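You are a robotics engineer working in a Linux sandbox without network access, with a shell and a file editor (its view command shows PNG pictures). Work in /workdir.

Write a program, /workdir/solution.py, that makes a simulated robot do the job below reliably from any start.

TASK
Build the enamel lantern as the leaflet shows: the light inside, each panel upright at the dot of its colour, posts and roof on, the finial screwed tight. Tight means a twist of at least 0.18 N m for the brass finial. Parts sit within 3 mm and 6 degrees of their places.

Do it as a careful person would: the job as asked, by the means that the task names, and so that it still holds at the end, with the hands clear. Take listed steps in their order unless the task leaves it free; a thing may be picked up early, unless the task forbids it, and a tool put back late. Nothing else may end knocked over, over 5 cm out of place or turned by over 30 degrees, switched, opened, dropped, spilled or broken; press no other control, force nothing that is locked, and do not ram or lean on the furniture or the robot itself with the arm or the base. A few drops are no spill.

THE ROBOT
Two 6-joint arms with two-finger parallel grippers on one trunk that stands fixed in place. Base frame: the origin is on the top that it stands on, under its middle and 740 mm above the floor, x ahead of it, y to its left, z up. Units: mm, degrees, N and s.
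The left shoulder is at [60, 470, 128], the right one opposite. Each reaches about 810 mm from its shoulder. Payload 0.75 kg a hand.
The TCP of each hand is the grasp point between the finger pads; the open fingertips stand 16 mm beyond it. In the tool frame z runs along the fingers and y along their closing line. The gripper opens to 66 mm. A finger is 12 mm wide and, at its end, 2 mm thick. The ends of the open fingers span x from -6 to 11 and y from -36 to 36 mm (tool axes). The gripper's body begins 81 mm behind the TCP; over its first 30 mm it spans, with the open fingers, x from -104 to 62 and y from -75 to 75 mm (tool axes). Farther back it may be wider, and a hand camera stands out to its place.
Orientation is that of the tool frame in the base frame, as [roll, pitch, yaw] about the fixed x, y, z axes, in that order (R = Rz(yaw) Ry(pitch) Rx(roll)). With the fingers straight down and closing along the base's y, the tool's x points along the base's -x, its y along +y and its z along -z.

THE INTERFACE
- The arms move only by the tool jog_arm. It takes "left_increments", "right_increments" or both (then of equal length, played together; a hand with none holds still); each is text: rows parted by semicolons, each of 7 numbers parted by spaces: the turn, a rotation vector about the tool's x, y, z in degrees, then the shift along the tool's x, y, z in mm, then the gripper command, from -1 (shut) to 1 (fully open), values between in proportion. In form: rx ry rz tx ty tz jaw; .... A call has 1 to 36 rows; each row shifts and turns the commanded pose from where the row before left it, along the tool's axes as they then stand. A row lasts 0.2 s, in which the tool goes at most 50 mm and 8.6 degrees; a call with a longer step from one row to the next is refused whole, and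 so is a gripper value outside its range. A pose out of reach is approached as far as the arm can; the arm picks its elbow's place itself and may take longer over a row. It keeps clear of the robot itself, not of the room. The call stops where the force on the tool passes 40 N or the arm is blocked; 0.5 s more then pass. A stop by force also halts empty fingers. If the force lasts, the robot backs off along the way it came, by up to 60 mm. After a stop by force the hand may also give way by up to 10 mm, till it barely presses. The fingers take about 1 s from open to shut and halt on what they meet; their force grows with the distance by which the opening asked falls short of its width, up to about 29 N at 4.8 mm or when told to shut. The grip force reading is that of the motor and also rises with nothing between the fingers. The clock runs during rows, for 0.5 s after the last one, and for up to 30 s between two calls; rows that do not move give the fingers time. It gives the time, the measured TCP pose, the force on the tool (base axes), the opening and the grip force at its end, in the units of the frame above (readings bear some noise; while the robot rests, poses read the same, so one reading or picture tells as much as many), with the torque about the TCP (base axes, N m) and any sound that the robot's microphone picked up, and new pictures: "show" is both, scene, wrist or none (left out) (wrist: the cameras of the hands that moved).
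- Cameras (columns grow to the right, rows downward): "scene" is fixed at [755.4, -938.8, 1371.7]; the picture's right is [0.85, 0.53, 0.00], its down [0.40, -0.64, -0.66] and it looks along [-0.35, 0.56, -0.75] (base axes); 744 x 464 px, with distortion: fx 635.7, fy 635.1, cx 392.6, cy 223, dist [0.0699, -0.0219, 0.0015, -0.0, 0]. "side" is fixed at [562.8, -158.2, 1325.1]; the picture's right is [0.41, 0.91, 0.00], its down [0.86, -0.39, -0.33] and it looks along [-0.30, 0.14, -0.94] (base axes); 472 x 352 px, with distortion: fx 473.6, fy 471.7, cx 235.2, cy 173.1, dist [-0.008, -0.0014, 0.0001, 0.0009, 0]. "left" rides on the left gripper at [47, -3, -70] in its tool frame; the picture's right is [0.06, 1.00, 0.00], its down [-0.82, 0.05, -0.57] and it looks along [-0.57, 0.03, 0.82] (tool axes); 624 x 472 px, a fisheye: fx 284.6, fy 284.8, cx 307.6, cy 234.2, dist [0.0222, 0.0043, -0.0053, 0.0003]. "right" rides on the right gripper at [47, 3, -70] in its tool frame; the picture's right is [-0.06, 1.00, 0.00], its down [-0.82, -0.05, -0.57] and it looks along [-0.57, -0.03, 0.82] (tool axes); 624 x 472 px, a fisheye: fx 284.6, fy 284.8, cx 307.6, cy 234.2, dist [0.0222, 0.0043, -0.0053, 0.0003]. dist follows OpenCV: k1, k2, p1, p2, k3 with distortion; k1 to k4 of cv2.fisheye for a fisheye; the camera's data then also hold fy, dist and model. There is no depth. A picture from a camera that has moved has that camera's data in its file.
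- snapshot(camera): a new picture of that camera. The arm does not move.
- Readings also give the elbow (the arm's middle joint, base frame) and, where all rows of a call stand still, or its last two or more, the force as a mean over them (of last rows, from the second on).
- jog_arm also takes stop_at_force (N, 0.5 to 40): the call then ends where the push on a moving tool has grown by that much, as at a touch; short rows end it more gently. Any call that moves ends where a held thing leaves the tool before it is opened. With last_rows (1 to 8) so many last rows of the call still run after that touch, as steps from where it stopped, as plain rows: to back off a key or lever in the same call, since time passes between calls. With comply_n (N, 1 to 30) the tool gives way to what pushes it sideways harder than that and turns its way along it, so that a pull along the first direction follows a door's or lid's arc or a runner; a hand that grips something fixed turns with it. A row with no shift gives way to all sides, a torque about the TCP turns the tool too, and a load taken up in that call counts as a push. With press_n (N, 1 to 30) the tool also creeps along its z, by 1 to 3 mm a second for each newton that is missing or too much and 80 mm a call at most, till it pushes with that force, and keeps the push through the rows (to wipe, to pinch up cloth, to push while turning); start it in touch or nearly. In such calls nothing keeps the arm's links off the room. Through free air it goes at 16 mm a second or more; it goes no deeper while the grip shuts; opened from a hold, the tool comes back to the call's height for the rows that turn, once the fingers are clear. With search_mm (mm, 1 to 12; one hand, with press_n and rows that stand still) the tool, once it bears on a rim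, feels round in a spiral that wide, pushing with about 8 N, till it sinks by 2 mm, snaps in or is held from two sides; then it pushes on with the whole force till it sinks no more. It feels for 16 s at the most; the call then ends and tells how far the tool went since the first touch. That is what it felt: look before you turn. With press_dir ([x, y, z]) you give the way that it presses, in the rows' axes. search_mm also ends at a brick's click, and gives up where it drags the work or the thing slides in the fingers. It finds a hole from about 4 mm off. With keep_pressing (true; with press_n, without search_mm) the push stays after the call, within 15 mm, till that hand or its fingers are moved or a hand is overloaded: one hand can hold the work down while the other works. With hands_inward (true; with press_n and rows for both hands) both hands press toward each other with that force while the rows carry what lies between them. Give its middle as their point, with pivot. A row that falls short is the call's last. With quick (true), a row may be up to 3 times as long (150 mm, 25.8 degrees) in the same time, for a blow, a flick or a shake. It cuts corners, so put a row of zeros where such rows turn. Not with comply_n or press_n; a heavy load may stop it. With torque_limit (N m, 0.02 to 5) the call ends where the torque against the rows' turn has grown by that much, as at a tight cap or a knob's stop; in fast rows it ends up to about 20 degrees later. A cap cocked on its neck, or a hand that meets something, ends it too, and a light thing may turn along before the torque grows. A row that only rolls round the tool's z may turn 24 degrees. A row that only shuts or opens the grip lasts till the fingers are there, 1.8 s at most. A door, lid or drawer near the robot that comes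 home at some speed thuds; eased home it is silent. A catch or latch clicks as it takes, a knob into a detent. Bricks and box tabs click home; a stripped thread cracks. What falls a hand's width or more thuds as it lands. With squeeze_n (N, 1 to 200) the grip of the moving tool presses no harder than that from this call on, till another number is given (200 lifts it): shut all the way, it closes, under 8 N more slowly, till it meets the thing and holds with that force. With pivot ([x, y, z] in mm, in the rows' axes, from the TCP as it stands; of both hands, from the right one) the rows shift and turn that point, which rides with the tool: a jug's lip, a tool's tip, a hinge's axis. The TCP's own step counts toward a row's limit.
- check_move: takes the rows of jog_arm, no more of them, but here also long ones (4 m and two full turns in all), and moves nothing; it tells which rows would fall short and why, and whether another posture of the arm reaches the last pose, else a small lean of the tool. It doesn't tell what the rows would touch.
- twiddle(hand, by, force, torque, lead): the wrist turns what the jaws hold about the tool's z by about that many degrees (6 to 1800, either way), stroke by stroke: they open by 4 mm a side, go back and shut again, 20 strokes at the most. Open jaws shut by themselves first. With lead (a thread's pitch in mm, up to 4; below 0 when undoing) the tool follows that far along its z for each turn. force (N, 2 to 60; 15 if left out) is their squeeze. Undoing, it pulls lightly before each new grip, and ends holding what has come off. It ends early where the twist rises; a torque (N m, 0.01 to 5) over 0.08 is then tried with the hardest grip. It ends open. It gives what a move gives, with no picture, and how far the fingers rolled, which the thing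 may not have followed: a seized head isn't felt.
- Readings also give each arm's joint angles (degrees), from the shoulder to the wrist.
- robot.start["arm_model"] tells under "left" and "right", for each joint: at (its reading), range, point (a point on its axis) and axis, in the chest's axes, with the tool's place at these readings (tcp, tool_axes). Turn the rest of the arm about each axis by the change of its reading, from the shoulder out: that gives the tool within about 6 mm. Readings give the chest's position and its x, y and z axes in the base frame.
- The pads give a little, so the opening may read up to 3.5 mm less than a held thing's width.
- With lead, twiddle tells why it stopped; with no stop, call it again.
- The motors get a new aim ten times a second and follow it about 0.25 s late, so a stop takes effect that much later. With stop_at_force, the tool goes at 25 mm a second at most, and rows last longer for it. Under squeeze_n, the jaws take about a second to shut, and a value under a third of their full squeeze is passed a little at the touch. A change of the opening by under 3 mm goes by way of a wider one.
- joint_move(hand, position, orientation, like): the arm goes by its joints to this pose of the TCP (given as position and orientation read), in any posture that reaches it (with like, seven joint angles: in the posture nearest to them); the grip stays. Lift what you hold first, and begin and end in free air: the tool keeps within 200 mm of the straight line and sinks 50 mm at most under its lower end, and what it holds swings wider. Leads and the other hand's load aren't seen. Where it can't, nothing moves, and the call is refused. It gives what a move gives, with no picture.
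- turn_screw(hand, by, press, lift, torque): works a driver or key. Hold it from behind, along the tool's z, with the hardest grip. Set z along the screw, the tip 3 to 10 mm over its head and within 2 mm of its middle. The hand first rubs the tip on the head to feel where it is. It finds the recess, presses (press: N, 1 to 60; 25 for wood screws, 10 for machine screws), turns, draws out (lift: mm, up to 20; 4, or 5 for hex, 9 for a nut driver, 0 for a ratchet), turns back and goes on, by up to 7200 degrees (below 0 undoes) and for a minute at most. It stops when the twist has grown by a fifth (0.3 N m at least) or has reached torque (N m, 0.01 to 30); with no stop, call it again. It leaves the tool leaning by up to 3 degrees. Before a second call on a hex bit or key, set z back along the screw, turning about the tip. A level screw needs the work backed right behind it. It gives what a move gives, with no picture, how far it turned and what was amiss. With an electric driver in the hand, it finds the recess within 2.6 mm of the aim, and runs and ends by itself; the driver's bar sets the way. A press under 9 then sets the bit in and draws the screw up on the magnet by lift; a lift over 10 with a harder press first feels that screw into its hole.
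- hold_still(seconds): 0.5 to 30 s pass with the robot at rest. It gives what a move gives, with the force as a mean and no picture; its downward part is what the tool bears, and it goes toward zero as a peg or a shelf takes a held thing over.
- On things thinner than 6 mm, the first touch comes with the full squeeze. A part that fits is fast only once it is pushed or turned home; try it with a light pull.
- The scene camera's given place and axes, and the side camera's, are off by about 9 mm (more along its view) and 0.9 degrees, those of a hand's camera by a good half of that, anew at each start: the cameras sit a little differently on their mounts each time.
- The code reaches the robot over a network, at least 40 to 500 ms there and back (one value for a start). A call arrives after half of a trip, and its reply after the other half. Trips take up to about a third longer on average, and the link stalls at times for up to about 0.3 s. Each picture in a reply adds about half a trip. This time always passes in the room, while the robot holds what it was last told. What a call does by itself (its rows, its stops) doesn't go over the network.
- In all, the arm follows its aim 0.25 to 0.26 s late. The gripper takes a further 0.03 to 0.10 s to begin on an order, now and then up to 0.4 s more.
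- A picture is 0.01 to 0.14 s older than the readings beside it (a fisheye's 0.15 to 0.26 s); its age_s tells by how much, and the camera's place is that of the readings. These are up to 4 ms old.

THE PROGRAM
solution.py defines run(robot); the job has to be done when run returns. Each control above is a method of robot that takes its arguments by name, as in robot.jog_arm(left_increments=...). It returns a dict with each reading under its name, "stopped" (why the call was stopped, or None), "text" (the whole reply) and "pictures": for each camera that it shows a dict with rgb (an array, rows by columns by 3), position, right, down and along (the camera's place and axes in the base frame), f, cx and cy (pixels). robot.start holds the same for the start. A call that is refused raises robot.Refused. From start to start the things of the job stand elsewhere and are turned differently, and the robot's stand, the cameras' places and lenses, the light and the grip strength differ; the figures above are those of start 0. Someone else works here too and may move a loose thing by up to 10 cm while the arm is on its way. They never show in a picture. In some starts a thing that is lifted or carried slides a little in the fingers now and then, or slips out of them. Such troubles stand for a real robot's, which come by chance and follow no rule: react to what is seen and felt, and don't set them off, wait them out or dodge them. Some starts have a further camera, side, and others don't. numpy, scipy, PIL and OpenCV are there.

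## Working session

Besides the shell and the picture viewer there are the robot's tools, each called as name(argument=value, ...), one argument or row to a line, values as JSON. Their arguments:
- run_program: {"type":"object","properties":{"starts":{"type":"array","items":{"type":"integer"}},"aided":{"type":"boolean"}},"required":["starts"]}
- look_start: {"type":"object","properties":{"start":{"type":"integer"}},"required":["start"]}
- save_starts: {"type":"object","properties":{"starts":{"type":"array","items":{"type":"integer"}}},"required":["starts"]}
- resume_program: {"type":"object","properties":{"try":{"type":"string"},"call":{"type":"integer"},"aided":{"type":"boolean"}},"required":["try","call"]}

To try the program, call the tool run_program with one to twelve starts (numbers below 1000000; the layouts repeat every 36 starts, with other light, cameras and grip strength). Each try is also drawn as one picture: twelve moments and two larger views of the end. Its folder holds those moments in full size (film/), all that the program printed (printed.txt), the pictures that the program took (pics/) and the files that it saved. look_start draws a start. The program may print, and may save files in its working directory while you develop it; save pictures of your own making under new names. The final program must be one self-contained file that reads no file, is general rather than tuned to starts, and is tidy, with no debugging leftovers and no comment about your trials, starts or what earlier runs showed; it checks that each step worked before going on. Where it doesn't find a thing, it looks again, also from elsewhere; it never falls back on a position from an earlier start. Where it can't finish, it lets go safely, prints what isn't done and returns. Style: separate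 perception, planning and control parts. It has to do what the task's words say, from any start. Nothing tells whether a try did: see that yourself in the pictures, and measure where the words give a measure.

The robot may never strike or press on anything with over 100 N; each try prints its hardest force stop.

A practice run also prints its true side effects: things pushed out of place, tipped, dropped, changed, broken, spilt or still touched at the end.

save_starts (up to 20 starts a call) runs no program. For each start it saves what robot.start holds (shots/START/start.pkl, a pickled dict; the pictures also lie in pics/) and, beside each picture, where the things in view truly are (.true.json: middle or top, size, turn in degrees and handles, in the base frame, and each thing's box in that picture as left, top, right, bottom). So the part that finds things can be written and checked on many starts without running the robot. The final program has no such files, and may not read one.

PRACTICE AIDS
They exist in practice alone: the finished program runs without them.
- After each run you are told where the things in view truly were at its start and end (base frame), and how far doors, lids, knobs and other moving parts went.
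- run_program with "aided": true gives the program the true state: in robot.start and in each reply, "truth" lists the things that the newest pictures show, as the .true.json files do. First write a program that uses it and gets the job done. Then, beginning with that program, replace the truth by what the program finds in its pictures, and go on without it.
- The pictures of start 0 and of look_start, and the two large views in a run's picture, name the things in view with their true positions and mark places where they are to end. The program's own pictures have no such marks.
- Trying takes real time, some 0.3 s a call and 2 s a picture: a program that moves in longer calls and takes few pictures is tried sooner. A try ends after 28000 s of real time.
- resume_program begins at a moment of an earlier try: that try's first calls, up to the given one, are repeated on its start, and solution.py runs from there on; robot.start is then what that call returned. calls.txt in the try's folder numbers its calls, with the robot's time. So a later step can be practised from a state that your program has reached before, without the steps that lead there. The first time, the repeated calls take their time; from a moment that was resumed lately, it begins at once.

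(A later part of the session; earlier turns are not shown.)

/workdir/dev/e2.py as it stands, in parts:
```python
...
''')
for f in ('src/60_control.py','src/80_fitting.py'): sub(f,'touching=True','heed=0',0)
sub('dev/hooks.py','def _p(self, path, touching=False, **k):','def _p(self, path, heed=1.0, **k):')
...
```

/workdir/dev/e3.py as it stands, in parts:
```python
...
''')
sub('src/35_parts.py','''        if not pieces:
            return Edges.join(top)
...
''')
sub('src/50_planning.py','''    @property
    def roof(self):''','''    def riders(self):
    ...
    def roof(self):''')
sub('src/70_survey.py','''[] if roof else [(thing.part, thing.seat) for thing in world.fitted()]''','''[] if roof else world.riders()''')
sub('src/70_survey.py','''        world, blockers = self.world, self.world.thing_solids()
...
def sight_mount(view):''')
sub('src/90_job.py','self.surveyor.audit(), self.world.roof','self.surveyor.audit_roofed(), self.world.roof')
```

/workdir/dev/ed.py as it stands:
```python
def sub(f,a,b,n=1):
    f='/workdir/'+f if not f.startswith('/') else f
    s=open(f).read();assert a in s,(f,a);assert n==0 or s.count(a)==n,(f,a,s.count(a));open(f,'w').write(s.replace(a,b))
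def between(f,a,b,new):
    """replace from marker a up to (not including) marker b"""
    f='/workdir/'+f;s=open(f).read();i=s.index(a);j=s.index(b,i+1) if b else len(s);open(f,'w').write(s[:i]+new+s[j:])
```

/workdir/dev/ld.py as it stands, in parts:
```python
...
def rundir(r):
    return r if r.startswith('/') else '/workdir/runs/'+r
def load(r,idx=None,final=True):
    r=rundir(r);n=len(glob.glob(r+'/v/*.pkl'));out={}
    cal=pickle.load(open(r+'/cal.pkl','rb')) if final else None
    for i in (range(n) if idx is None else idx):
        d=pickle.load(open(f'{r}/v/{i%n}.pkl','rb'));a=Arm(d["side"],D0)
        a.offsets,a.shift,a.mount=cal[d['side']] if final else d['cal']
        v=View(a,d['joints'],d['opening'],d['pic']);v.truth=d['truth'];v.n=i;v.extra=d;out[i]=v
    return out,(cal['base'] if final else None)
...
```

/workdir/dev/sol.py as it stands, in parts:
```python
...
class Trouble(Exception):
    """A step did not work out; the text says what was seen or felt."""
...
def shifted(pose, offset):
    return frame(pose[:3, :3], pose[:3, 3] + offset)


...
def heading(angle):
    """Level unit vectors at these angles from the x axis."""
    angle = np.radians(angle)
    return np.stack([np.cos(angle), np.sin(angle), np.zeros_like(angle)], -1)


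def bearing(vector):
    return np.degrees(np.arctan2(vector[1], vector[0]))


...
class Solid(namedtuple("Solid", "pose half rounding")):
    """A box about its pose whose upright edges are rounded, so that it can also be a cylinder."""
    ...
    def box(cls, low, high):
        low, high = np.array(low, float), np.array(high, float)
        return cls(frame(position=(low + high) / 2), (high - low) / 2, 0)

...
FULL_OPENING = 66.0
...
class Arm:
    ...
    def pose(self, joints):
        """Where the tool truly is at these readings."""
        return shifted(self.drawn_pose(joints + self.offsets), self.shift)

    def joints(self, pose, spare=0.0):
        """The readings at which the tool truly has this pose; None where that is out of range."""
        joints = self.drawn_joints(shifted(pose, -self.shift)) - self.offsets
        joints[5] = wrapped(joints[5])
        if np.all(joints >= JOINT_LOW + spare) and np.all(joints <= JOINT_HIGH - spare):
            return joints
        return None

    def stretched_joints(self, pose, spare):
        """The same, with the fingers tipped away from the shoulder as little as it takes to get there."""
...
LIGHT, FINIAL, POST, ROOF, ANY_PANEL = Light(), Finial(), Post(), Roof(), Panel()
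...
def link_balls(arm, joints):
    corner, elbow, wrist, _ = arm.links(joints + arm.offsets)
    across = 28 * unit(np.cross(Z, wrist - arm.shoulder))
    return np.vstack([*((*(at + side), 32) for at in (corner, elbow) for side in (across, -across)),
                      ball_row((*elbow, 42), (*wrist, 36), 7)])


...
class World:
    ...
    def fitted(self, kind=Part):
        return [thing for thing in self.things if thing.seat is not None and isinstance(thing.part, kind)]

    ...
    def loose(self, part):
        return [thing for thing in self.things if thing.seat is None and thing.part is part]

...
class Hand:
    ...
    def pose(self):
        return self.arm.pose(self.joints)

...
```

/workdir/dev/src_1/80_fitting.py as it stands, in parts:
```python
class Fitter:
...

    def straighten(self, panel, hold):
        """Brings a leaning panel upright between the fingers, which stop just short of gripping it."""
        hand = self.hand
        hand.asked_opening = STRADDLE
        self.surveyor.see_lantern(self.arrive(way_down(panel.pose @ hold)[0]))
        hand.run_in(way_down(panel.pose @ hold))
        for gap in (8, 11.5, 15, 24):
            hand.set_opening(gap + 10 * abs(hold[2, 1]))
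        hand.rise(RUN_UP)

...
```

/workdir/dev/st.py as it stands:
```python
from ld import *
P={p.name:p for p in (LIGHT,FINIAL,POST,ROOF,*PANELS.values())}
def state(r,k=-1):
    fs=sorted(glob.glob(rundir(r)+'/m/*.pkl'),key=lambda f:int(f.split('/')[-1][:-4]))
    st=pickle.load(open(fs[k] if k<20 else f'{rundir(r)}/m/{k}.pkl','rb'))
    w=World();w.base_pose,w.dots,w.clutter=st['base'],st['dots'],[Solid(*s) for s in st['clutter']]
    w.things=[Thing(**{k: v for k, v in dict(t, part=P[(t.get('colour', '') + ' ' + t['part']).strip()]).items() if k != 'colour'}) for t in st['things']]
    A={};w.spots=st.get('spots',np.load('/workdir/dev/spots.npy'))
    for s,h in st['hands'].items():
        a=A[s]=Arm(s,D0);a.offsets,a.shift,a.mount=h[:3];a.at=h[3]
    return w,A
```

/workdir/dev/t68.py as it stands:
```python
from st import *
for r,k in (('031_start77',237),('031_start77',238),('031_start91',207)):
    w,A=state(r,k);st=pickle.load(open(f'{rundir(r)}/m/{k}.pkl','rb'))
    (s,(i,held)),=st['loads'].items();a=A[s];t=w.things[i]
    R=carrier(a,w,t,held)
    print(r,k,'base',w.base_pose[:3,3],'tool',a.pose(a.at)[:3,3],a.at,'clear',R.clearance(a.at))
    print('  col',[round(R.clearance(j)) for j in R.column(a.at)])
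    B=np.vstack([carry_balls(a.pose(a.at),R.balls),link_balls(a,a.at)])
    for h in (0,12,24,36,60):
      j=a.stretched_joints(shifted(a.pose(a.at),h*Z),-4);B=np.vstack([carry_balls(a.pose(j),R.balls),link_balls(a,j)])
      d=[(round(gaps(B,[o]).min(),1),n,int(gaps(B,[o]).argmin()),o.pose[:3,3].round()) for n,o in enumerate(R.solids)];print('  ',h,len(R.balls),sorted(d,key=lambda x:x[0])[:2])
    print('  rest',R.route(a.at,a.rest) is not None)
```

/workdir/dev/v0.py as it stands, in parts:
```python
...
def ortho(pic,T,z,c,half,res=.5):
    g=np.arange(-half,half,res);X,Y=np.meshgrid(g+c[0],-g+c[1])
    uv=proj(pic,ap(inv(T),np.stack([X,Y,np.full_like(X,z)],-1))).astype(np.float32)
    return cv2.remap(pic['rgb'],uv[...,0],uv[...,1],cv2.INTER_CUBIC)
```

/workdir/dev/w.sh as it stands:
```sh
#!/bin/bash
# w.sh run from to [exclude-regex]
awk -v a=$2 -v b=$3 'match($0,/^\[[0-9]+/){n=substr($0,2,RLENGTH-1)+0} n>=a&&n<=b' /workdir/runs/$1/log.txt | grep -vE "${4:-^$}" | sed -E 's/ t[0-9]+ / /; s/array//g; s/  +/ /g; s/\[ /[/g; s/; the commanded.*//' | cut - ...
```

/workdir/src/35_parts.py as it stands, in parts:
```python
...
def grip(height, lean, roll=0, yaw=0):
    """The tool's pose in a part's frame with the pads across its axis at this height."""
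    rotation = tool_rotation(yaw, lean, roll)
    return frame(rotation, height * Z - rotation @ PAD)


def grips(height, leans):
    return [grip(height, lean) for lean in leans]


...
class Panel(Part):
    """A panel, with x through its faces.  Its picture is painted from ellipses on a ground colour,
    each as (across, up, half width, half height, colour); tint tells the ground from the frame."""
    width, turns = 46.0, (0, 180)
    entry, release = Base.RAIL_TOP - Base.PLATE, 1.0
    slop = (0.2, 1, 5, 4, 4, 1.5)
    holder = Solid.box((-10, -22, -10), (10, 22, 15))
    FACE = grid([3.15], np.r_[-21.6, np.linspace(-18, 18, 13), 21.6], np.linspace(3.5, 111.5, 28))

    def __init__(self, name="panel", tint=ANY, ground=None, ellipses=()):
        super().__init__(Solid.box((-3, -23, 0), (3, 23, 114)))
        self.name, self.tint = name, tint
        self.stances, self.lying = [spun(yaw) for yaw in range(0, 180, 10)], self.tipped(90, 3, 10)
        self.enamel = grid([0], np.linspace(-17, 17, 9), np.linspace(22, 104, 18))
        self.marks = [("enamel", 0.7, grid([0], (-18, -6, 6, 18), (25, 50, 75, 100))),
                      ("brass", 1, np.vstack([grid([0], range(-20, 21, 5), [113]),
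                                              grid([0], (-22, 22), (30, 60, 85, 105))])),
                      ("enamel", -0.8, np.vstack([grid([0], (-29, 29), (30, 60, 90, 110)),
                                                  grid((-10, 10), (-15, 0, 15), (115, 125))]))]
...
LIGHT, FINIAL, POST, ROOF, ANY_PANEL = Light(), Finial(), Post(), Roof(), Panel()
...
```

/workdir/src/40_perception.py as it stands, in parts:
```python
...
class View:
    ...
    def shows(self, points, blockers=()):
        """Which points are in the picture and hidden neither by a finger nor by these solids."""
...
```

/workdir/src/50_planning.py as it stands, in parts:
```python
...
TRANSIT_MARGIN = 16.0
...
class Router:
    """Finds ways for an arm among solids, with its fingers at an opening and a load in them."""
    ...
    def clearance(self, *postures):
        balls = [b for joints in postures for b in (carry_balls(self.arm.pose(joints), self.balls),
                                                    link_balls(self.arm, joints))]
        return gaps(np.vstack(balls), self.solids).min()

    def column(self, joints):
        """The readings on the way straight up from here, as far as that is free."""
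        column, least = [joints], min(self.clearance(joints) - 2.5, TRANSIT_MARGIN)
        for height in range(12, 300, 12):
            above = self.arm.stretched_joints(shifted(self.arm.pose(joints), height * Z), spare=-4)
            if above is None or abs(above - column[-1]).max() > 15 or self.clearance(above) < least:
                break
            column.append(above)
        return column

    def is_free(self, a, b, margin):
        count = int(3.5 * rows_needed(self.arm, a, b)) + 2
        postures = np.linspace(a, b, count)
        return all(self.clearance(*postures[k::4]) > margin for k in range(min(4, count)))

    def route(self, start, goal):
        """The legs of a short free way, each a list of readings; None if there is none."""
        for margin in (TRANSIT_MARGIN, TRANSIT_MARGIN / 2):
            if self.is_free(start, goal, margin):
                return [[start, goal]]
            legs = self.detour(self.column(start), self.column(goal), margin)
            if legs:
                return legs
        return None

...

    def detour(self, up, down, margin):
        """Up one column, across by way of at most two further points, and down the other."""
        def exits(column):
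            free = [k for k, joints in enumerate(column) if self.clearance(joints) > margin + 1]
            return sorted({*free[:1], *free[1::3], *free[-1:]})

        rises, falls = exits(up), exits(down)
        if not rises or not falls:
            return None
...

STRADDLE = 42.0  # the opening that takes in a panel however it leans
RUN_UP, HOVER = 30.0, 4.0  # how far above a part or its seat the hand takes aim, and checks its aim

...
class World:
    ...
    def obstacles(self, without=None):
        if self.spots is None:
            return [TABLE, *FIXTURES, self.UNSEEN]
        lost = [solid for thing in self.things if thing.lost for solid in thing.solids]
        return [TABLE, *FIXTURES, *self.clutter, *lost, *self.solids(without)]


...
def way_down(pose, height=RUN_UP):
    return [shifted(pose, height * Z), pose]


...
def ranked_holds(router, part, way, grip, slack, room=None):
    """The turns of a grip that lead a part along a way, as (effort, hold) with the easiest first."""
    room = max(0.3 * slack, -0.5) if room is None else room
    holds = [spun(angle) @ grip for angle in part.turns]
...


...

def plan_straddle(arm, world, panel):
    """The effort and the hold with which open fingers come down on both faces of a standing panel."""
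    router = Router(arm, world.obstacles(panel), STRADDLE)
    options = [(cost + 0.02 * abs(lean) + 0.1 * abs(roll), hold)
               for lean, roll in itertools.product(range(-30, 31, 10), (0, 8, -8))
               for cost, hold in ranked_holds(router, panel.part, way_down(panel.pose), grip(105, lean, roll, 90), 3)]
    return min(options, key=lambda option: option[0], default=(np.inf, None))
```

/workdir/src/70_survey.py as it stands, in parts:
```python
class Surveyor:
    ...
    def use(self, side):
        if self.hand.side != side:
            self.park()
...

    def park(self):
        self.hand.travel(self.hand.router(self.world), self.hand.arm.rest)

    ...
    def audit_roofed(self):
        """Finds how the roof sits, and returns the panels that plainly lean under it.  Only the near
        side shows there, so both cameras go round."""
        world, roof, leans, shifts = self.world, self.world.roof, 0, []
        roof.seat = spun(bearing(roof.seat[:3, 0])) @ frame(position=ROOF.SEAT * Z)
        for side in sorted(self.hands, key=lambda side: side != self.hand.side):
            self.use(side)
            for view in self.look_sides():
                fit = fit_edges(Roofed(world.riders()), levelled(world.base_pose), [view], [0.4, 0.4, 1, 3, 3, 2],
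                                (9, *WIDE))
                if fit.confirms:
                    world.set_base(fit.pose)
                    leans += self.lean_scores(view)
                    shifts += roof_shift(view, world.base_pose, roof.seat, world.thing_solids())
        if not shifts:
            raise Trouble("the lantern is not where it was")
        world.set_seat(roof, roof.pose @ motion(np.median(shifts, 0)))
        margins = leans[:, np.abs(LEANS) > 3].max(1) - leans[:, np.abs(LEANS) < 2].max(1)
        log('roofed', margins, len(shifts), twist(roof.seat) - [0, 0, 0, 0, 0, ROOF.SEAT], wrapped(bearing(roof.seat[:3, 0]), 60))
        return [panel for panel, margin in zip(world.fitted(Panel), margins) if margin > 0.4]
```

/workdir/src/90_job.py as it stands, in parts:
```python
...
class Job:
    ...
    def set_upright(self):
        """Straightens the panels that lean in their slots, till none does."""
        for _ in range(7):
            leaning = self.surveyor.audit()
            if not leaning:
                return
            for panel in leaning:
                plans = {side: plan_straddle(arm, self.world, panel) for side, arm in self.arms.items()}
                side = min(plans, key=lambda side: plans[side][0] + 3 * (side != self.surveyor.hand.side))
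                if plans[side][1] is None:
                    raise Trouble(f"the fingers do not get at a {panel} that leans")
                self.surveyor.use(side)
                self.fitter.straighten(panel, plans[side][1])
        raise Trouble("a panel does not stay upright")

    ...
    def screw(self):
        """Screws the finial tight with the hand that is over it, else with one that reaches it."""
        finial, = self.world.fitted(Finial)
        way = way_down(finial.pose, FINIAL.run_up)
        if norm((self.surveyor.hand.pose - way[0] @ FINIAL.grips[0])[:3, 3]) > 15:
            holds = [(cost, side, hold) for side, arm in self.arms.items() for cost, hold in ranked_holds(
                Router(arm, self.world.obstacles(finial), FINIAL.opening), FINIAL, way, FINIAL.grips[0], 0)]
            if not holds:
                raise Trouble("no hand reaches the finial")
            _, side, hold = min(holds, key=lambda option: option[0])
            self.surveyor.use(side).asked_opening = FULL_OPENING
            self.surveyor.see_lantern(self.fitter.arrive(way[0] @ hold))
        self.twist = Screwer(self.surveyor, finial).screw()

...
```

View /workdir/pics/m.png

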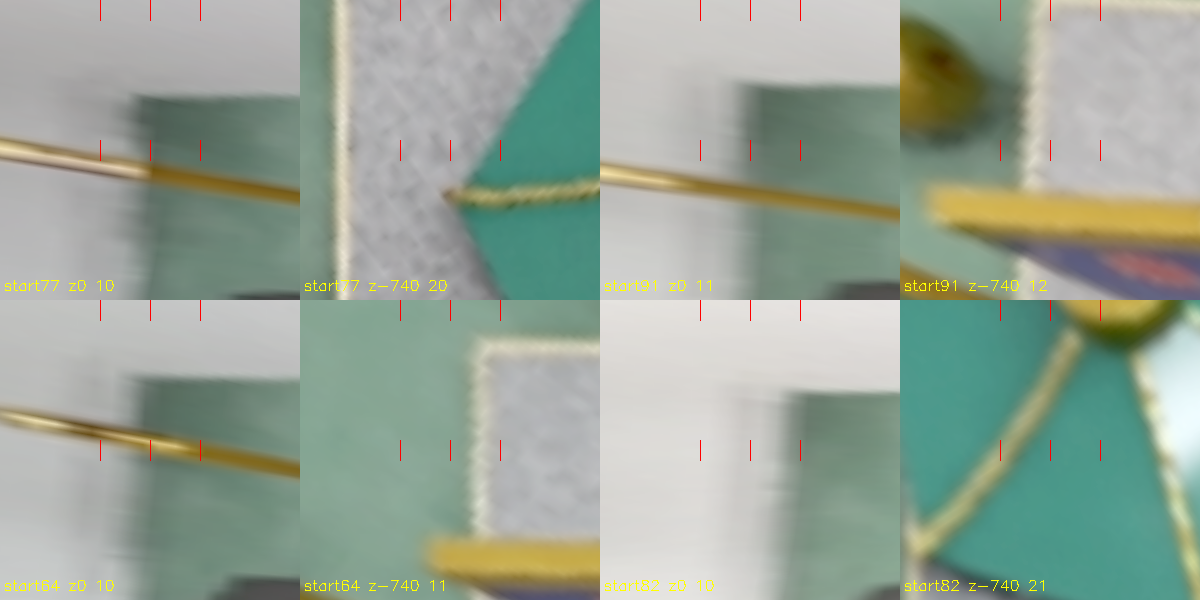

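```bash
cd /workdir/dev; cat > t70.py <<'EOF'
from st import *
import os
for d in sorted(glob.glob('/workdir/runs/0[23]*')):
    r=d.split('/')[-1]
    if not os.path.exists(d+'/cal.pkl') or len(glob.glob(d+'/v/*.pkl'))<30: continue
    try:
        V,b=load(r,range(2,28));w,A=state(r,0)
    except Exception as e: continue
    if w.fitted(): continue
    P=np.array([(300+d,650,0) for d in (-40,0,40)],float);es=[]
    for v in V.values():
        if v.shows(P).all() and v.eye[1]>-100:
            im=ortho(v,0,(260,540),(330,760),1).astype(float);g=np.median((im[...,1]-im[...,0])/(im[...,1]+1),0)
            g=np.convolve(g,np.ones(5)/5,'same');hi=np.median(g[-25:-4]);lo=np.median(g[4:25])
            if hi-lo>.06: es.append(760-int(np.argmax(g[4:]>(hi+lo)/2))-4)
    po=np.array([t.pose[:3,3] for t in w.loose(POST)])
    # farthest the upper arm's corner went
    far=0
    if os.path.exists(d+'/moves.txt'):
      for l in open(d+'/moves.txt'):
        x=np.array(l.split(),float)
        if x[1]<0: far=max(far,link_balls(A['left'],x[17:23])[:2,1].max()+32)
    print(r,'edge',es,'posts max y',po[:,1].max().round(),'min x',po[:,0].min().round(),'base',b[:2,3].round(),'far',round(far))
EOF
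python3 t70.py
```

```text
029_start36 edge [648, 647, 646] posts max y 319.0 min x 36.0 base [252.  11.] far 622
029_start39 edge [641, 644] posts max y 316.0 min x 37.0 base [213.   6.] far 628
029_start43 edge [645, 644, 639, 644, 648, 647] posts max y 319.0 min x 34.0 base [176.  27.] far 622
029_start52 edge [643, 639, 641, 645] posts max y 311.0 min x 33.0 base [232.  11.] far 621
029_start57 edge [637, 638, 640, 639] posts max y 315.0 min x 43.0 base [163.  -6.] far 613
029_start58 edge [642, 635, 642, 640, 641] posts max y 315.0 min x 41.0 base [248.  18.] far 627
031_start64 edge [638] posts max y 318.0 min x 40.0 base [178. -25.] far 618
031_start68 edge [641, 645, 645] posts max y 313.0 min x 39.0 base [221. -18.] far 612
031_start71 edge [637, 640, 635] posts max y 315.0 min x 42.0 base [169. -33.] far 613
031_start73 edge [644, 645, 638, 645, 645] posts max y 316.0 min x 37.0 base [225.  26.] far 615
031_start74 edge [640, 634, 634, 641, 643, 640] posts max y 314.0 min x 36.0 base [244.  21.] far 616
031_start75 edge [645, 644, 644] posts max y 316.0 min x 37.0 base [213.   6.] far 622
031_start77 edge [647, 647, 646, 645] posts max y 316.0 min x 33.0 base [168. -12.] far 642
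031_start82 edge [634, 642, 642, 639, 640, 640] posts max y 314.0 min x 46.0 base [181.  12.] far 621
031_start88 edge [641, 641, 643, 650, 645] posts max y 315.0 min x 33.0 base [231.  10.] far 623
031_start91 edge [644, 640, 634, 640, 641, 641, 643, 640] posts max y 318.0 min x 39.0 base [165.  29.] far 643
031_start93 edge [637, 639, 639] posts max y 314.0 min x 43.0 base [163.  -6.] far 632
031_start94 edge [643, 642, 645, 642] posts max y 315.0 min x 40.0 base [248.  18.] far 626
```

```bash
cd /workdir; dev/w.sh 031_start74 266 300 'LEANS|  base|  roof' 150; echo ...; dev/w.sh 031_start74 335 400 'LEANS|  base|  roof' 150; grep -c . runs/031_start74/replies.txt; grep -o 'right_grasp_force: [0-9.]*' runs/031_start74/replies.txt | sed -n '340,400p' | awk '{printf $2" "}'
```

```text
[270 v161] pick finial 0.63 0.62 [0.33 -0.22 -0. 0.9 0.82 0.28]
[271 v161] at grasp [0.05 -0.01 -0.17 1.09 0.52 -1.25]
[273 v162] held 26.3 0.35 0.72 [1.49 0.07 18.76] [-0.08 0.11 0.62]
[273 v162] insert finial left [68.81 28. 56.48 -2.09 95.47 1.69] 0.22
[274 v163] held 26.3 0.36 0.72 [1.58 0.1 18.64] [-0.27 -0.02 0.12]
[274 v163] seen [1.47 -1.49 18.85]
[275 v164] held 26.3 0.39 0.68 [1.62 0.15 18.68] [-0.22 -0.05 -0.04]
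[275 v164] seen [-0.39 0.32 9.22]
[276 v164] tried [-1.62 1.76 1.65] [2.4, -6.2, 4.1]
[277 v165] held 26.3 0.45 0.66 [1.61 0.12 18.9 ] [0.05 0.15 -0.22]
[277 v165] seen [-1.82 2.03 4.77]
[277 v165] home [-1.82 2.03 4.77] [-2.2, 5.6, -4.7]
[278 v165] MISHAP the finial does not go all the way in
[278 v165] MARK
[281 v167] find lantern [0.11 0.2 -0.71 -0.21 -0.32 1.18]
[281 v167] insert finial left [68.9 27.25 56.39 -2. 95.87 1.15] 0.46
[282 v168] held 26.3 0.38 0.77 [1.94 0.18 18.84] [-0.03 0.03 0.06]
[282 v168] seen [-2.21 0.05 21.89]
[283 v169] held 26.3 0.42 0.67 [1.99 0.19 18.83] [-0.07 -0.04 0.01]
[283 v169] seen [-1.54 -1.11 8.69]
[284 v170] held 26.3 0.42 0.68 [2.05 0.18 18.82] [-0.07 -0.11 0.01]
[284 v170] seen [1.45 0.66 8.95]
[285 v171] held 26.3 0.44 0.68 [2. 0.18 18.86] [0.02 0.02 -0.04]
[285 v171] seen [0.68 1.02 8.2 ]
[286 v171] tried [-1.23 1.56 1.34] [3.7, -9.2, 6.0]
[287 v172] held 26.3 0.43 0.63 [2.09 0.19 18.76] [-0.2 -0.01 0.1 ]
[287 v172] seen [-1.33 2.13 1.69]
[287 v172] home [-1.33 2.13 1.69] [-0.5, 2.4, -5.7]
[289 v173] RELEASED 0.56 0.67 [0.04 -0.29 0.06 1.92 -0.54 0.2 ]
[289 v173] MARK
[292 v174] regrip 0.6 [1.56 2.13 16.45] [-0.68 0.28 184.29]
[293 v175] regrip 0.66 [2.75 0.9 19.42] [-0.69 0.23 184.46]
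[296 v175] stroke 0.08 183.35
[299 v176] regrip 0.59 [2.04 0.8 19.25] [-1.09 0.36 183.31]
...
[337 v184] regrip 0.72 [2.1 0.06 19.26] [-1.06 0.2 176.81]
[339 v184] STOPPED stopped in row 3 (left hand): the torque grew by the amount asked
[342 v185] regrip 0.69 [1.44 -0.77 19.15] [-0.99 0.17 176.82]
[343 v186] regrip 0.7 [2.36 -0.14 19.83] [-1.03 0.14 176.76]
[345 v186] twist 0.12 0.06 25.9 None
[346 v186] twist 0.21 0.06 25.8 None
[347 v186] twist 0.18 0.06 25.9 None
[348 v186] twist 0.22 0.06 26.1 None
[349 v186] twist 0.15 0.06 26.2 None
[350 v186] twist 0.13 0.06 26.3 None
[351 v186] twist 0.13 0.06 26.2 None
[352 v186] twist 0.13 0.06 26.2 None
[353 v186] twist 0.08 0.06 25.6 None
[354 v186] twist 0.24 0.06 25.6 None
[357 v187] regrip 0.73 [2.76 -0.33 19.87] [-1.07 0.22 176.76]
[359 v187] twist 0.11 0.06 26.0 None
[360 v187] twist 0.18 0.06 26.0 None
[361 v187] twist 0.16 0.06 26.0 None
[362 v187] twist 0.18 0.06 25.9 None
[363 v187] twist 0.19 0.06 26.0 None
[364 v187] twist 0.15 0.06 26.5 None
[365 v187] twist 0.15 0.06 26.5 None
[366 v187] twist 0.14 0.06 26.2 None
[367 v187] twist 0.07 0.06 25.7 None
[368 v187] twist 0.18 0.06 25.6 None
[371 v188] regrip 0.73 [2.58 -0.33 20.06] [-1.07 0.18 176.79]
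[373 v188] twist 0.13 0.06 26.2 None
[374 v188] twist 0.16 0.06 26.0 None
[375 v188] twist 0.18 0.06 26.0 None
[376 v188] twist 0.18 0.06 26.2 None
[377 v188] twist 0.17 0.06 26.3 None
[378 v188] twist 0.12 0.06 26.1 None
[379 v188] twist 0.12 0.06 26.1 None
[380 v188] twist 0.1 0.06 26.3 None
[381 v188] twist 0.09 0.06 25.8 None
[382 v188] twist 0.16 0.06 25.9 None
[385 v189] regrip 0.67 [1.49 -1.25 20.02] [-0.9 0.25 176.7 ]
[386 v190] regrip 0.69 [2.63 1.57 20.86] [-0.89 0.25 176.73]
[387 v191] regrip 0.73 [3.04 0.35 19.4 ] [-0.93 0.23 176.73]
[389 v191] twist 0.14 0.06 26.0 None
[390 v191] twist 0.13 0.06 26.0 None
[391 v191] twist 0.17 0.06 26.0 None
[392 v191] twist 0.18 0.06 25.9 None
[393 v191] twist 0.21 0.06 26.0 None
[394 v191] twist 0.1 0.06 26.6 None
[395 v191] twist 0.17 0.06 26.6 None
[396 v191] twist 0.07 0.06 26.2 None
[397 v191] twist 0.07 0.06 26.0 None
[398 v191] twist 0.14 0.06 25.8 None
[400 v191] MISHAP the finial takes a twist of only 0.20 N m
[400 v191] MARK
615
0.0 0.1 0.1 0.1 0.1 0.1 0.1 0.0 0.0 0.1 0.0 0.0 0.0 0.2 0.0 0.1 0.0 0.1 0.1 0.1 0.0 0.2 0.0 0.0 0.0 0.1 0.0 0.1 0.1 0.1 0.0 0.1 0.1 0.2 0.1 0.0 0.0 0.1 0.1 0.1 0.1 0.0 0.1 0.1 0.1 0.0 0.1 0.0 0.0 0.1 0.1 0.2 0.1 0.0 0.1 0.0 0.0 0.1 0.1 0.0 0.1 
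```

```bash
cd /workdir; for r in runs/031_start* runs/029_start* runs/030*; do echo -n "${r##*/} "; grep -E 'twist -?[0-9]' $r/log.txt | grep -v '\] twist' | awk '{printf "%s ", $5; f=$6} END {print " fr", f}' | cut -c1-200; grep -oE '(left|right)_grasp_force: [0-9.]*' $r/replies.txt | awk '{if($2>m[$1])m[$1]=$2} END{for(k in m) printf "      %s %s", k, m[k]; print ""}'; done; sed -n '339,356p' runs/031_start74/replies.txt | sed -E 's/left_position.*left_force/F/; s/left_elbow.*//' | cut -c1-230
```

```text
031_start64 0.32 0.4  fr 0.08
      right_grasp_force: 33.8      left_grasp_force: 33.6
031_start68 0.4 0.44  fr 0.07
      right_grasp_force: 33.6      left_grasp_force: 33.7
031_start71 0.29 0.27  fr 0.06
      right_grasp_force: 33.6      left_grasp_force: 33.7
031_start73 0.29 0.29  fr 0.08
      right_grasp_force: 34.0      left_grasp_force: 33.7
031_start74 0.12 0.21 0.18 0.22 0.15 0.13 0.13 0.13 0.08 0.24 0.11 0.18 0.16 0.18 0.19 0.15 0.15 0.14 0.07 0.18 0.13 0.16 0.18 0.18 0.17 0.12 0.12 0.1 0.09 0.16 0.14 0.13 0.17 0.18 0.21 0.1 0.17 0.07 0.07 0.14 0.
      right_grasp_force: 20.5      left_grasp_force: 20.9
031_start75 0.26 0.18 0.08 0.24 0.23 0.29 0.37  fr 0.06
      right_grasp_force: 29.4      left_grasp_force: 29.6
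031_start77 0.18 0.22 0.19 0.13 0.08 0.09 0.16 0.22 0.24 0.23 0.16 0.29 0.39  fr 0.09
      right_grasp_force: 22.7      left_grasp_force: 22.8
031_start82  fr 
      right_grasp_force: 33.5      left_grasp_force: 0.2
031_start88 0.06 0.22 0.16 0.43  fr 0.06
      right_grasp_force: 20.9      left_grasp_force: 20.8
031_start91 0.33 0.4  fr 0.07
      right_grasp_force: 33.7      left_grasp_force: 33.7
031_start93 0.36 0.36  fr 0.07
      right_grasp_force: 33.5      left_grasp_force: 33.8
031_start94 0.09 0.22 0.24 0.25 0.31  fr 0.08
      right_grasp_force: 33.5      left_grasp_force: 33.8
029_start36  fr 
      right_grasp_force: 28.6      left_grasp_force: 28.7
029_start39  fr 
      right_grasp_force: 20.5      left_grasp_force: 20.6
029_start43  fr 
      right_grasp_force: 33.7      left_grasp_force: 34.1
029_start52  fr 
      right_grasp_force: 25.6      left_grasp_force: 25.7
029_start57  fr 
      right_grasp_force: 33.5      left_grasp_force: 0.2
029_start58  fr 
      right_grasp_force: 25.7      left_grasp_force: 25.8
030_start43 0.19 0.27 0.34  fr 0.06
      right_grasp_force: 33.5      left_grasp_force: 0.2
339 jog_arm 3.5 {'torque_limit': 0.13, 'quick': True} t: 1387.0 | F: [1.1, -4.6, 3.5] | left_ft_torque: [0.12, 0.13, -0.17] | left_opening: 26.0 | left_grasp_force: 19.5 | left_joint angles: [69.2, 26.0, 0.0, 59.5, -2.3, 93.6, 144
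340 jog_arm 2.1 {} t: 1388.5 | F: [2.3, -6.6, 2.8] | left_mean force: [2.29, -5.43, 2.66] | left_ft_torque: [0.07, 0.07, -0.06] | left_opening: 47.1 | left_grasp_force: 0.1 | left_joint angles: [69.2, 26.0, 0.0, 59.6, -2.4, 93.4, 
341 jog_arm 0.6 {'quick': True} t: 1389.6 | F: [0.6, 0.9, -0.4] | left_ft_torque: [-0.07, -0.01, -0.1] | left_opening: 47.1 | left_grasp_force: 0.0 | left_joint angles: [69.2, 26.0, 0.0, 59.6, -2.4, 93.5, 160.4] | 
342 jog_arm 3.2 {'show': 'wrist'} t: 1394.3 | F: [4.9, -10.9, 2.9] | left_mean force: [4.71, -11.25, 2.84] | left_ft_torque: [0.12, -0.03, -0.11] | left_opening: 47.1 | left_grasp_force: 0.0 | left_joint angles: [69.4, 25.9, 0.0, 
343 jog_arm 3.0 {'show': 'wrist'} t: 1399.1 | F: [4.4, -10.6, 3.0] | left_mean force: [4.88, -11.09, 2.94] | left_ft_torque: [0.07, -0.01, -0.1] | left_opening: 47.1 | left_grasp_force: 0.1 | left_joint angles: [69.4, 25.9, 0.0, 5
344 jog_arm 2.1 {} t: 1400.9 | F: [1.6, -3.7, 0.4] | left_mean force: [3.42, -6.74, 1.15] | left_ft_torque: [-0.1, -0.16, -0.12] | left_opening: 26.3 | left_grasp_force: 19.5 | left_joint angles: [69.4, 25.8, 0.0, 59.9, -2.6, 93.0
345 jog_arm 3.1 {} t: 1402.4 | F: [0.6, -2.9, -0.8] | left_ft_torque: [0.0, -0.09, 0.18] | left_opening: 25.9 | left_grasp_force: 19.8 | left_joint angles: [69.3, 25.8, 0.0, 59.9, -2.5, 93.1, 154.7] | 
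346 jog_arm 3.1 {} t: 1403.9 | F: [-1.3, 5.8, -1.1] | left_ft_torque: [-0.11, -0.01, 0.27] | left_opening: 25.8 | left_grasp_force: 19.8 | left_joint angles: [69.2, 25.8, 0.0, 59.9, -2.4, 93.1, 149.8] | 
347 jog_arm 3.2 {} t: 1405.6 | F: [-1.9, 4.7, 0.7] | left_ft_torque: [-0.03, -0.04, 0.24] | left_opening: 25.9 | left_grasp_force: 19.8 | left_joint angles: [69.2, 25.8, 0.0, 59.9, -2.5, 93.2, 145.0] | 
348 jog_arm 3.1 {} t: 1407.1 | F: [-5.0, 10.7, -0.9] | left_ft_torque: [-0.14, -0.01, 0.28] | left_opening: 26.1 | left_grasp_force: 19.8 | left_joint angles: [69.2, 25.9, 0.0, 59.6, -2.5, 93.5, 140.0] | 
349 jog_arm 2.5 {} t: 1408.6 | F: [-4.6, 9.6, -0.7] | left_ft_torque: [-0.06, -0.11, 0.21] | left_opening: 26.2 | left_grasp_force: 20.3 | left_joint angles: [69.1, 26.2, 0.0, 59.2, -2.3, 93.8, 134.9] | 
350 jog_arm 2.6 {} t: 1410.1 | F: [-3.5, 5.5, 0.6] | left_ft_torque: [0.05, -0.03, 0.19] | left_opening: 26.3 | left_grasp_force: 19.8 | left_joint angles: [69.1, 26.2, 0.0, 59.2, -2.2, 93.8, 129.7] | 
351 jog_arm 2.3 {} t: 1411.7 | F: [-3.4, 3.1, 1.4] | left_ft_torque: [0.1, -0.02, 0.19] | left_opening: 26.2 | left_grasp_force: 19.9 | left_joint angles: [69.1, 26.2, 0.0, 59.1, -2.1, 93.7, 124.6] | 
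352 jog_arm 2.8 {} t: 1413.2 | F: [-1.8, 4.6, -0.1] | left_ft_torque: [0.09, 0.03, 0.19] | left_opening: 26.2 | left_grasp_force: 20.5 | left_joint angles: [69.1, 26.3, 0.0, 59.1, -2.3, 93.8, 119.6] | 
353 jog_arm 3.3 {} t: 1414.8 | F: [-2.0, 5.4, 0.0] | left_ft_torque: [-0.01, -0.08, 0.14] | left_opening: 25.6 | left_grasp_force: 20.0 | left_joint angles: [69.0, 26.3, 0.0, 59.1, -2.2, 93.8, 114.6] | 
354 jog_arm 2.6 {} t: 1416.2 | F: [-4.0, 8.1, 0.6] | left_ft_torque: [0.0, -0.04, 0.3] | left_opening: 25.6 | left_grasp_force: 19.6 | left_joint angles: [69.0, 26.3, 0.0, 59.1, -2.2, 93.9, 109.8] | 
355 jog_arm 1.6 {} t: 1417.7 | F: [-3.6, 8.0, -3.5] | left_mean force: [-4.16, 8.59, -2.87] | left_ft_torque: [-0.03, -0.07, 0.08] | left_opening: 46.8 | left_grasp_force: 0.1 | left_joint angles: [69.0, 26.5, 0.0, 59.0, -2.2, 93.
356 jog_arm 0.7 {'quick': True} t: 1419.3 | F: [-3.4, 7.6, -3.4] | left_ft_torque: [-0.09, 0.03, -0.08] | left_opening: 46.8 | left_grasp_force: 0.2 | left_joint angles: [68.9, 26.6, 0.0, 58.9, -2.3, 94.1, 159.6] | 
```

```bash
cd /workdir/dev; cat > t71.py <<'EOF'
from ld import *
import sys
r=sys.argv[1];n=len(glob.glob(rundir(r)+'/v/*.pkl'))
for i in range(int(sys.argv[2]),min(n,int(sys.argv[3]))):
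    d=pickle.load(open(f'{rundir(r)}/v/{i}.pkl','rb'));T=d['truth'];T=T['things'] if isinstance(T,dict) else T
    print(i,round(d['t']),[(t['name'][-6:],t['yaw'],t['centre'][2],t['tilt']) for t in T if any(k in t['name'] for k in('finial','base','roof'))])
    if i==int(sys.argv[2]): print([t for t in T if 'finial' in t['name']])
EOF
python3 t71.py 031_start74 182 210; for r in 77 88; do grep -nE 'regrip|twist' ../runs/031_start$r/log.txt | tail -16 | cut -c1-110; done
```

```text
182 1337 [('n base', 83.0, 94.0, 0), ('n roof', -97.0, 152.0, 0), ('finial', 146.0, 196.0, 0)]
[{'name': 'brass finial', 'centre': [243.0, 21.0, 196.0], 'size': [27.0, 27.0, 39.0], 'yaw': 146.0, 'tilt': 0, 'foot_top_z': [177.0, 216.0]}]
183 1361 [('n base', 83.0, 94.0, 0), ('n roof', -97.0, 152.0, 0), ('finial', -173.0, 195.0, 0)]
184 1384 [('n base', 82.0, 94.0, 0), ('n roof', -98.0, 151.0, 0), ('finial', -99.0, 194.0, 0)]
185 1394 [('n base', 82.0, 94.0, 0), ('n roof', -98.0, 151.0, 0), ('finial', -99.0, 194.0, 0)]
186 1399 [('n base', 82.0, 94.0, 0), ('n roof', -98.0, 151.0, 0), ('finial', -99.0, 194.0, 0)]
187 1424 [('n base', 82.0, 94.0, 0), ('n roof', -98.0, 151.0, 0), ('finial', -99.0, 194.0, 0)]
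188 1448 [('n base', 82.0, 94.0, 0), ('n roof', -98.0, 151.0, 0), ('finial', -100.0, 194.0, 0)]
189 1473 [('n base', 82.0, 94.0, 0), ('n roof', -98.0, 151.0, 0), ('finial', -101.0, 194.0, 0)]
190 1478 [('n base', 82.0, 94.0, 0), ('n roof', -98.0, 151.0, 0), ('finial', -101.0, 194.0, 0)]
191 1483 [('n base', 82.0, 94.0, 0), ('n roof', -98.0, 151.0, 0), ('finial', -101.0, 194.0, 0)]
192 1510 [('n base', 82.0, 94.0, 0), ('n roof', -98.0, 151.0, 0), ('finial', -101.0, 194.0, 0)]
193 1516 [('n base', 82.0, 94.0, 0), ('n roof', -98.0, 151.0, 0), ('finial', -101.0, 194.0, 0)]
194 1525 [('n base', 82.0, 94.0, 0), ('n roof', -98.0, 151.0, 0), ('finial', -101.0, 194.0, 0)]
195 1534 [('n base', 82.0, 94.0, 0), ('n roof', -98.0, 151.0, 0), ('finial', -101.0, 194.0, 0)]
196 1544 [('n base', 82.0, 94.0, 0), ('n roof', -98.0, 151.0, 0), ('finial', -101.0, 194.0, 0)]
197 1549 [('n base', 82.0, 94.0, 0), ('n roof', -98.0, 151.0, 0), ('finial', -101.0, 194.0, 0)]
198 1573 [('n base', 82.0, 94.0, 0), ('n roof', -98.0, 151.0, 0), ('finial', -102.0, 194.0, 0)]
199 1598 [('n base', 82.0, 94.0, 0), ('n roof', -99.0, 151.0, 0), ('finial', -102.0, 194.0, 0)]
200 1623 [('n base', 82.0, 94.0, 0), ('n roof', -99.0, 151.0, 0), ('finial', -103.0, 194.0, 0)]
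201 1650 [('n base', 81.0, 94.0, 0), ('n roof', -99.0, 151.0, 0), ('finial', -103.0, 194.0, 0)]
202 1656 [('n base', 81.0, 94.0, 0), ('n roof', -99.0, 151.0, 0), ('finial', -103.0, 194.0, 0)]
203 1664 [('n base', 81.0, 94.0, 0), ('n roof', -99.0, 151.0, 0), ('finial', -103.0, 194.0, 0)]
204 1673 [('n base', 81.0, 94.0, 0), ('n roof', -99.0, 151.0, 0), ('finial', -103.0, 194.0, 0)]
205 1684 [('n base', 81.0, 94.0, 0), ('n roof', -99.0, 151.0, 0), ('finial', -103.0, 194.0, 0)]
206 1689 [('n base', 81.0, 94.0, 0), ('n roof', -99.0, 151.0, 0), ('finial', -103.0, 194.0, 0)]
207 1714 [('n base', 81.0, 94.0, 0), ('n roof', -99.0, 151.0, 0), ('finial', -104.0, 194.0, 0)]
208 1738 [('n base', 81.0, 94.0, 0), ('n roof', -99.0, 151.0, 0), ('finial', -104.0, 194.0, 0)]
209 1762 [('n base', 81.0, 94.0, 0), ('n roof', -99.0, 151.0, 0), ('finial', -105.0, 194.0, 0)]
551:[413 t1574 v227]   regrip 0.67 [ 2.37 -0.71 20.62] [  0.19   0.65 176.15]
552:[415 t1577 v227]   twist 0.18 0.08 26.0 None
553:[416 t1578 v227]   twist 0.22 0.08 26.1 None
554:[417 t1580 v227]   twist 0.19 0.08 26.3 None
555:[418 t1581 v227]   twist 0.13 0.08 26.3 None
556:[419 t1582 v227]   twist 0.08 0.08 26.2 None
557:[420 t1583 v227]   twist 0.09 0.08 25.9 None
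558:[421 t1585 v227]   twist 0.16 0.08 25.6 None
559:[422 t1586 v227]   twist 0.22 0.08 25.6 None
560:[423 t1587 v227]   twist 0.24 0.08 25.6 None
561:[424 t1588 v227]   twist 0.23 0.08 26.0 None
563:[427 t1595 v228]   regrip 0.68 [ 2.77  1.49 20.46] [  0.4    0.66 176.17]
565:[428 t1599 v229]   regrip 0.7 [ 2.83 -0.7  19.78] [  0.46   0.64 176.13]
566:[430 t1602 v229]   twist 0.16 0.09 25.9 None
567:[431 t1603 v229]   twist 0.29 0.09 25.5 None
568:[432 t1604 v229]   twist 0.39 0.09 25.5 None
553:[428 t1591 v241]   regrip 0.63 [ 2.39  0.28 20.79] [  0.93   1.42 178.96]
556:[434 t1612 v242]   regrip 0.59 [ 3.01 -0.17 20.1 ] [  0.99   1.51 177.92]
559:[440 t1632 v243]   regrip 0.6 [ 0.92  0.06 19.8 ] [  0.78   1.41 176.72]
561:[441 t1636 v244]   regrip 0.6 [ 4.   -0.39 19.99] [  0.95   1.37 176.8 ]
563:[442 t1640 v245]   regrip 0.6 [ 2.2   1.54 21.63] [  0.94   1.36 176.76]
565:[443 t1645 v246]   regrip 0.6 [ 2.75 -0.23 20.9 ] [  0.97   1.37 176.85]
568:[449 t1666 v247]   regrip 0.6 [ 3.3   0.62 18.69] [  1.07   1.35 175.97]
570:[450 t1670 v248]   regrip 0.62 [ 3.24 -1.07 20.21] [  0.98   1.43 175.92]
573:[456 t1693 v249]   regrip 0.56 [ 1.64 -0.08 21.76] [  0.76   1.27 175.15]
575:[457 t1697 v250]   regrip 0.59 [ 2.67  0.19 20.09] [  0.8    1.27 175.03]
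578:[462 t1706 v251]   regrip 0.57 [ 1.35  1.03 18.76] [  0.59   1.24 174.97]
580:[463 t1710 v252]   regrip 0.59 [ 3.38  1.14 19.92] [  0.81   1.33 175.05]
581:[465 t1713 v252]   twist 0.06 0.06 25.9 None
582:[466 t1714 v252]   twist 0.22 0.06 26.0 None
583:[467 t1715 v252]   twist 0.16 0.06 25.4 None
584:[468 t1717 v252]   twist 0.43 0.06 25.1 None
```

```bash
cd /workdir; cat > dev/e4.py <<'EOF'
from ed import *
between('src/50_planning.py','''    def column(self''','''    def is_free(''','''    def column(self, joints):
        """The readings on the way up from here, as far as that is free.  It veers where that gains room."""
        column, room = [joints], self.clearance(joints)
        least = min(room - 2.5, TRANSIT_MARGIN)
        for _ in range(24):
            options, pose = [], self.arm.pose(column[-1])
            for veer in (0 * X, *5 * heading(np.arange(0, 360, 90))):
                above = self.arm.stretched_joints(shifted(pose, 12 * Z + veer), spare=-4)
                if above is not None and abs(above - column[-1]).max() < 15:
                    options.append((self.clearance(above) - 0.2 * norm(veer), above))
                    if options[0][0] > min(room + 1.5, TRANSIT_MARGIN + 4):
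                        break
            room, above = max(options, key=lambda option: option[0], default=(-np.inf, None))
            if room < least:
                break
            column.append(above)
        return column

''')
between('src/50_planning.py','''def plan_straddle(''',None,'''def plan_approach(arms, world, thing, way, choices, opening):
    """The side and the hold with which empty fingers most easily get along a way to a thing that stays
    where it is.  Each choice is (drawback, grip), and the first arm is preferred."""
    options = [(cost + drawback + 3 * rank, arm, hold) for rank, arm in enumerate(arms) for drawback, choice in choices
               for cost, hold in ranked_holds(Router(arm, world.obstacles(thing), opening), thing.part, way, choice, 2)]
    for _, arm, hold in sorted(options, key=lambda option: option[0])[:30]:
        if Router(arm, world.obstacles(), opening).route(arm.rest, arm.joints(way[0] @ hold)):
            return arm.side, hold
    raise Trouble(f"the fingers do not get at the {thing}")
''')
sub('src/50_planning.py','''STRADDLE = 42.0  # the opening that takes in a panel however it leans
''','')
sub('src/35_parts.py','''    holder = Solid.box((-10, -22, -10), (10, 22, 15))
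''','''    holder = Solid.box((-10, -22, -10), (10, 22, 15))
    STRADDLE = 42.0  # the opening that takes in both faces however it leans, and the grips for that
    STRADDLES = [(0.02 * abs(lean) + 0.1 * abs(roll), grip(105, lean, roll, 90))
                 for lean, roll in itertools.product(range(-30, 31, 10), (0, 8, -8))]
''')
sub('src/80_fitting.py','''    def straighten(self, panel, hold):
        """Brings a leaning panel upright between the fingers, which stop just short of gripping it."""
        hand = self.hand
        hand.asked_opening = STRADDLE
''','''    def straighten(self, panel):
        """Brings a leaning panel upright between the fingers, which stop just short of gripping it."""
        side, hold = plan_approach(self.surveyor.arms(), self.world, panel, way_down(panel.pose), Panel.STRADDLES,
                                   Panel.STRADDLE)
        hand = self.surveyor.use(side)
        hand.asked_opening = Panel.STRADDLE
''')
sub('src/70_survey.py','''    def park(self):''','''    def arms(self):
        """Both arms, the one at work first."""
        return sorted((hand.arm for hand in self.hands.values()), key=lambda arm: arm is not self.hand.arm)

    def park(self):''')
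sub('src/70_survey.py','''        for side in sorted(self.hands, key=lambda side: side != self.hand.side):
            self.use(side)
''','''        for arm in self.arms():
            self.use(arm.side)
''')
between('src/90_job.py','''                plans = {side: plan_straddle''','''        raise Trouble("a panel does not stay''','''                self.fitter.straighten(panel)
''')
between('src/90_job.py','''            holds = [(cost, side, hold)''','''            self.surveyor.use(side).asked''','''            side, hold = plan_approach(self.surveyor.arms(), self.world, finial, way, [(0, FINIAL.grips[0])], FULL_OPENING)
''')
between('src/50_planning.py','''    def route(self''','''    def detour(''','''    def route(self, start, goal, margins=(TRANSIT_MARGIN, TRANSIT_MARGIN / 2)):
        """The legs of a short free way, each a list of readings; None if there is none."""
        columns = None
        for margin in margins:
            if self.is_free(start, goal, margin):
                return [[start, goal]]
            columns = columns or (self.column(start), self.column(goal))
            legs = self.detour(*columns, margin)
            if legs:
                return legs
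        return None

    def any_route(self, start, goal):
        """The same, by way of the arm's rest if there is no shorter one, or else with little room."""
        legs = self.route(start, goal)
        if legs is None:
            there, back = (self.route(a, b) or self.route(a, b, [TRANSIT_MARGIN / 4])
                           for a, b in ((start, self.arm.rest), (self.arm.rest, goal)))
            legs = there + back if there and back else None
        return legs

''')
EOF
cd dev; python3 e4.py; cd ..; python3 build.py; cd dev; python3 t68.py | grep -E 'col|rest'; cat > t67.py <<'EOF'
from st import *
w,A=state('031_start82',129)
for p in w.fitted(Panel):
    b=int(bearing(p.pose[:3,3]-w.base_pose[:3,3])%360);t0=time.time()
    s,h=plan_approach(list(A.values()),w,p,way_down(p.pose),Panel.STRADDLES,Panel.STRADDLE);a=A[s]
    r=Router(a,w.obstacles(),42);pose=way_down(p.pose@h)[0]
    g=a.joints(pose,-4);ab=a.joints(shifted(pose,10*Z),-3)
    print(b,s,g,'col',[round(r.clearance(j)) for j in r.column(g if ab is None else ab)], r.route(a.rest,g if ab is None else ab) is not None,round(time.time()-t0,1))
EOF
python3 t67.py; cd ..; dev/w.sh 031_start77 300 345 'LEANS|  base' 150 | grep -A40 'pick roof' | head -34
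```

```text
2472 lines
  col [8, 10, 12, 14, 17, 20, 19, 23, 23, 23, 23, 24, 26, 28, 30, 33, 36, 30, 24, 24, 24, 24, 25, 21, 24]
  rest True
  col [-2, 2, 6, 10, 15, 16, 21, 23, 24, 27, 30, 33, 26, 21, 21, 20, 20, 21, 23, 23, 26, 24, 27, 26, 31]
  rest True
  col [7, 9, 11, 14, 17, 21, 20, 20, 21, 22, 23, 25, 27, 29, 32, 36, 39, 44, 49, 50, 50, 50, 50, 50, 50]
  rest True
46 right [ 60.4   31.21  61.65  33.79  81.51 100.39] col [18, 22, 26, 30, 35, 43, 50, 50, 50, 50, 50, 50, 50, 50, 50, 50, 50, 50, 50, 50, 50, 50, 50, 50, 50] True 0.3
226 right [64.76  9.25 95.43 35.17 69.13 98.06] col [18, 22, 27, 30, 36, 43, 50, 50, 50, 50, 50, 50, 50, 50, 50, 50, 50, 50, 50, 50, 50, 50, 50, 50, 50] True 0.3
106 right [ 87.83  31.12  60.76 -24.65  81.33  74.81] col [7, 12, 16, 21, 21, 20, 20, 20, 20, 24, 24, 24, 21, 25, 23, 22, 21, 20, 20, 21, 22, 23, 26, 27, 28] True 0.5
346 right [ 64.7   31.56  55.58  12.31  95.8  -11.26] col [23, 26, 29, 32, 38, 46, 50, 50, 50, 50, 50, 50, 50, 50, 50, 50, 50, 50, 50, 50, 50, 50, 50, 50, 50] True 0.2
286 right [  84.01    8.93   95.76  -26.18   68.31 -102.02] col [18, 22, 26, 30, 35, 43, 46, 46, 46, 46, 46, 46, 46, 46, 46, 46, 46, 46, 46, 46, 48, 50, 50, 50, 50] True 0.3
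166 right [84.34 31.12 56.19 -3.49 95.4   7.56] col [23, 26, 26, 26, 26, 26, 26, 24, 22, 23, 21, 24, 23, 20, 24, 23, 21, 21, 20, 24, 24, 24, 24, 24, 24] True 0.5
[321 v191] pick roof 1.5 0.95 [0.08 -0.27 0.11 0.35 0.9 0.07]
[322 v191] at grasp [-0.01 -0.35 0.37 1.25 -0.53 -0.98]
[324 v192] held 32.7 1.47 0.87 [-7.24 -0.08 51.2 ] [-0.29 0.06 -0.1 ]
[324 v192] insert roof left [72.13 19.51 74.1 12.52 75.2 125.92] 15.24
[325 v193] held 32.6 1.31 0.96 [-7.06 0.21 51.25] [0.22 0.13 -0. ]
[325 v193] seen [0.62 -1.66 75.91]
[326 v194] held 32.6 1.3 0.97 [-7.08 0.22 51.25] [0.04 0.05 -0.01]
[326 v194] seen [-0.62 0.06 56.83]
[327 v194] tried [-0.51 0.57 44.24] [3.8, -10.7, 1.7]
[328 v195] held 32.0 1.27 0.98 [-7.34 0.18 51.43] [-0.55 0.11 -0.23]
[328 v195] seen [0.66 -0.03 1.07]
[328 v195] home [0.66 -0.03 1.07] [-0.3, -1.9, 5.7]
[330 v196] RELEASED 1.27 0.95 [0.08 -0.04 -4.33 0.19 -0.74 1.43]
[330 v196] MARK
[333 v199] roof 0.68 66.12 132 [0.9 0.53 -4.32 -1.65 -0.68 1.59]
[333 v199] roof 0.78 85.67 136 [0.62 0.43 -3.3 -0.82 0.34 0.81]
[333 v199] roof 0.79 80.28 132 [0.25 -0.21 -4.13 2.95 1.99 -1.47]
[337 v202] roof 0.78 85.08 134 [0. 0.17 -4.55 1.72 -1.44 0.89]
[337 v202] roof 0.84 161.98 237 [-0.43 0.54 -4.19 0.82 1.93 -0.23]
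[337 v202] roof 0.86 107.27 155 [-0.71 0.04 -3.96 -0.09 -3.3 0.27]
[337 v202] leans [(236, -2.0, 1.7), (56, 0.25, 2.2), (296, 0.5, 1.3), (116, 0.0, 2.0), (176, -0.0, 1.7), (356, 0.25, 1.7)] reds [[0.76 0.73 1.01 0.94 
 [0.8 0.8 1.2 1.1 1.25 1.2 ]] roof [([-0.01, 1.25, 115.68, 1.42, -1.09, 129.29]), ([-0.08, 0.91, 116.69, 0.12, -0.87, 128.51]), ([0.36, 0.13, 115.87, 
[337 v202] MARK
[340 v205] inspect finial True [336.29 -128.61 14.52] [0.9 0.44 -0. ]
[342 v206] pick finial 0.71 0.86 [0.03 -0.69 -0.09 -0.45 -0.41 -0.21]
[343 v206] at grasp [0.56 0.08 -0.03 -1.05 -1.38 0.99]
[345 v207] held 26.4 0.56 0.77 [15.61 -0. 17.18] [0.02 -0.31 0.34]
[345 v207] staging right [300. -90. 0.] 58.0
```

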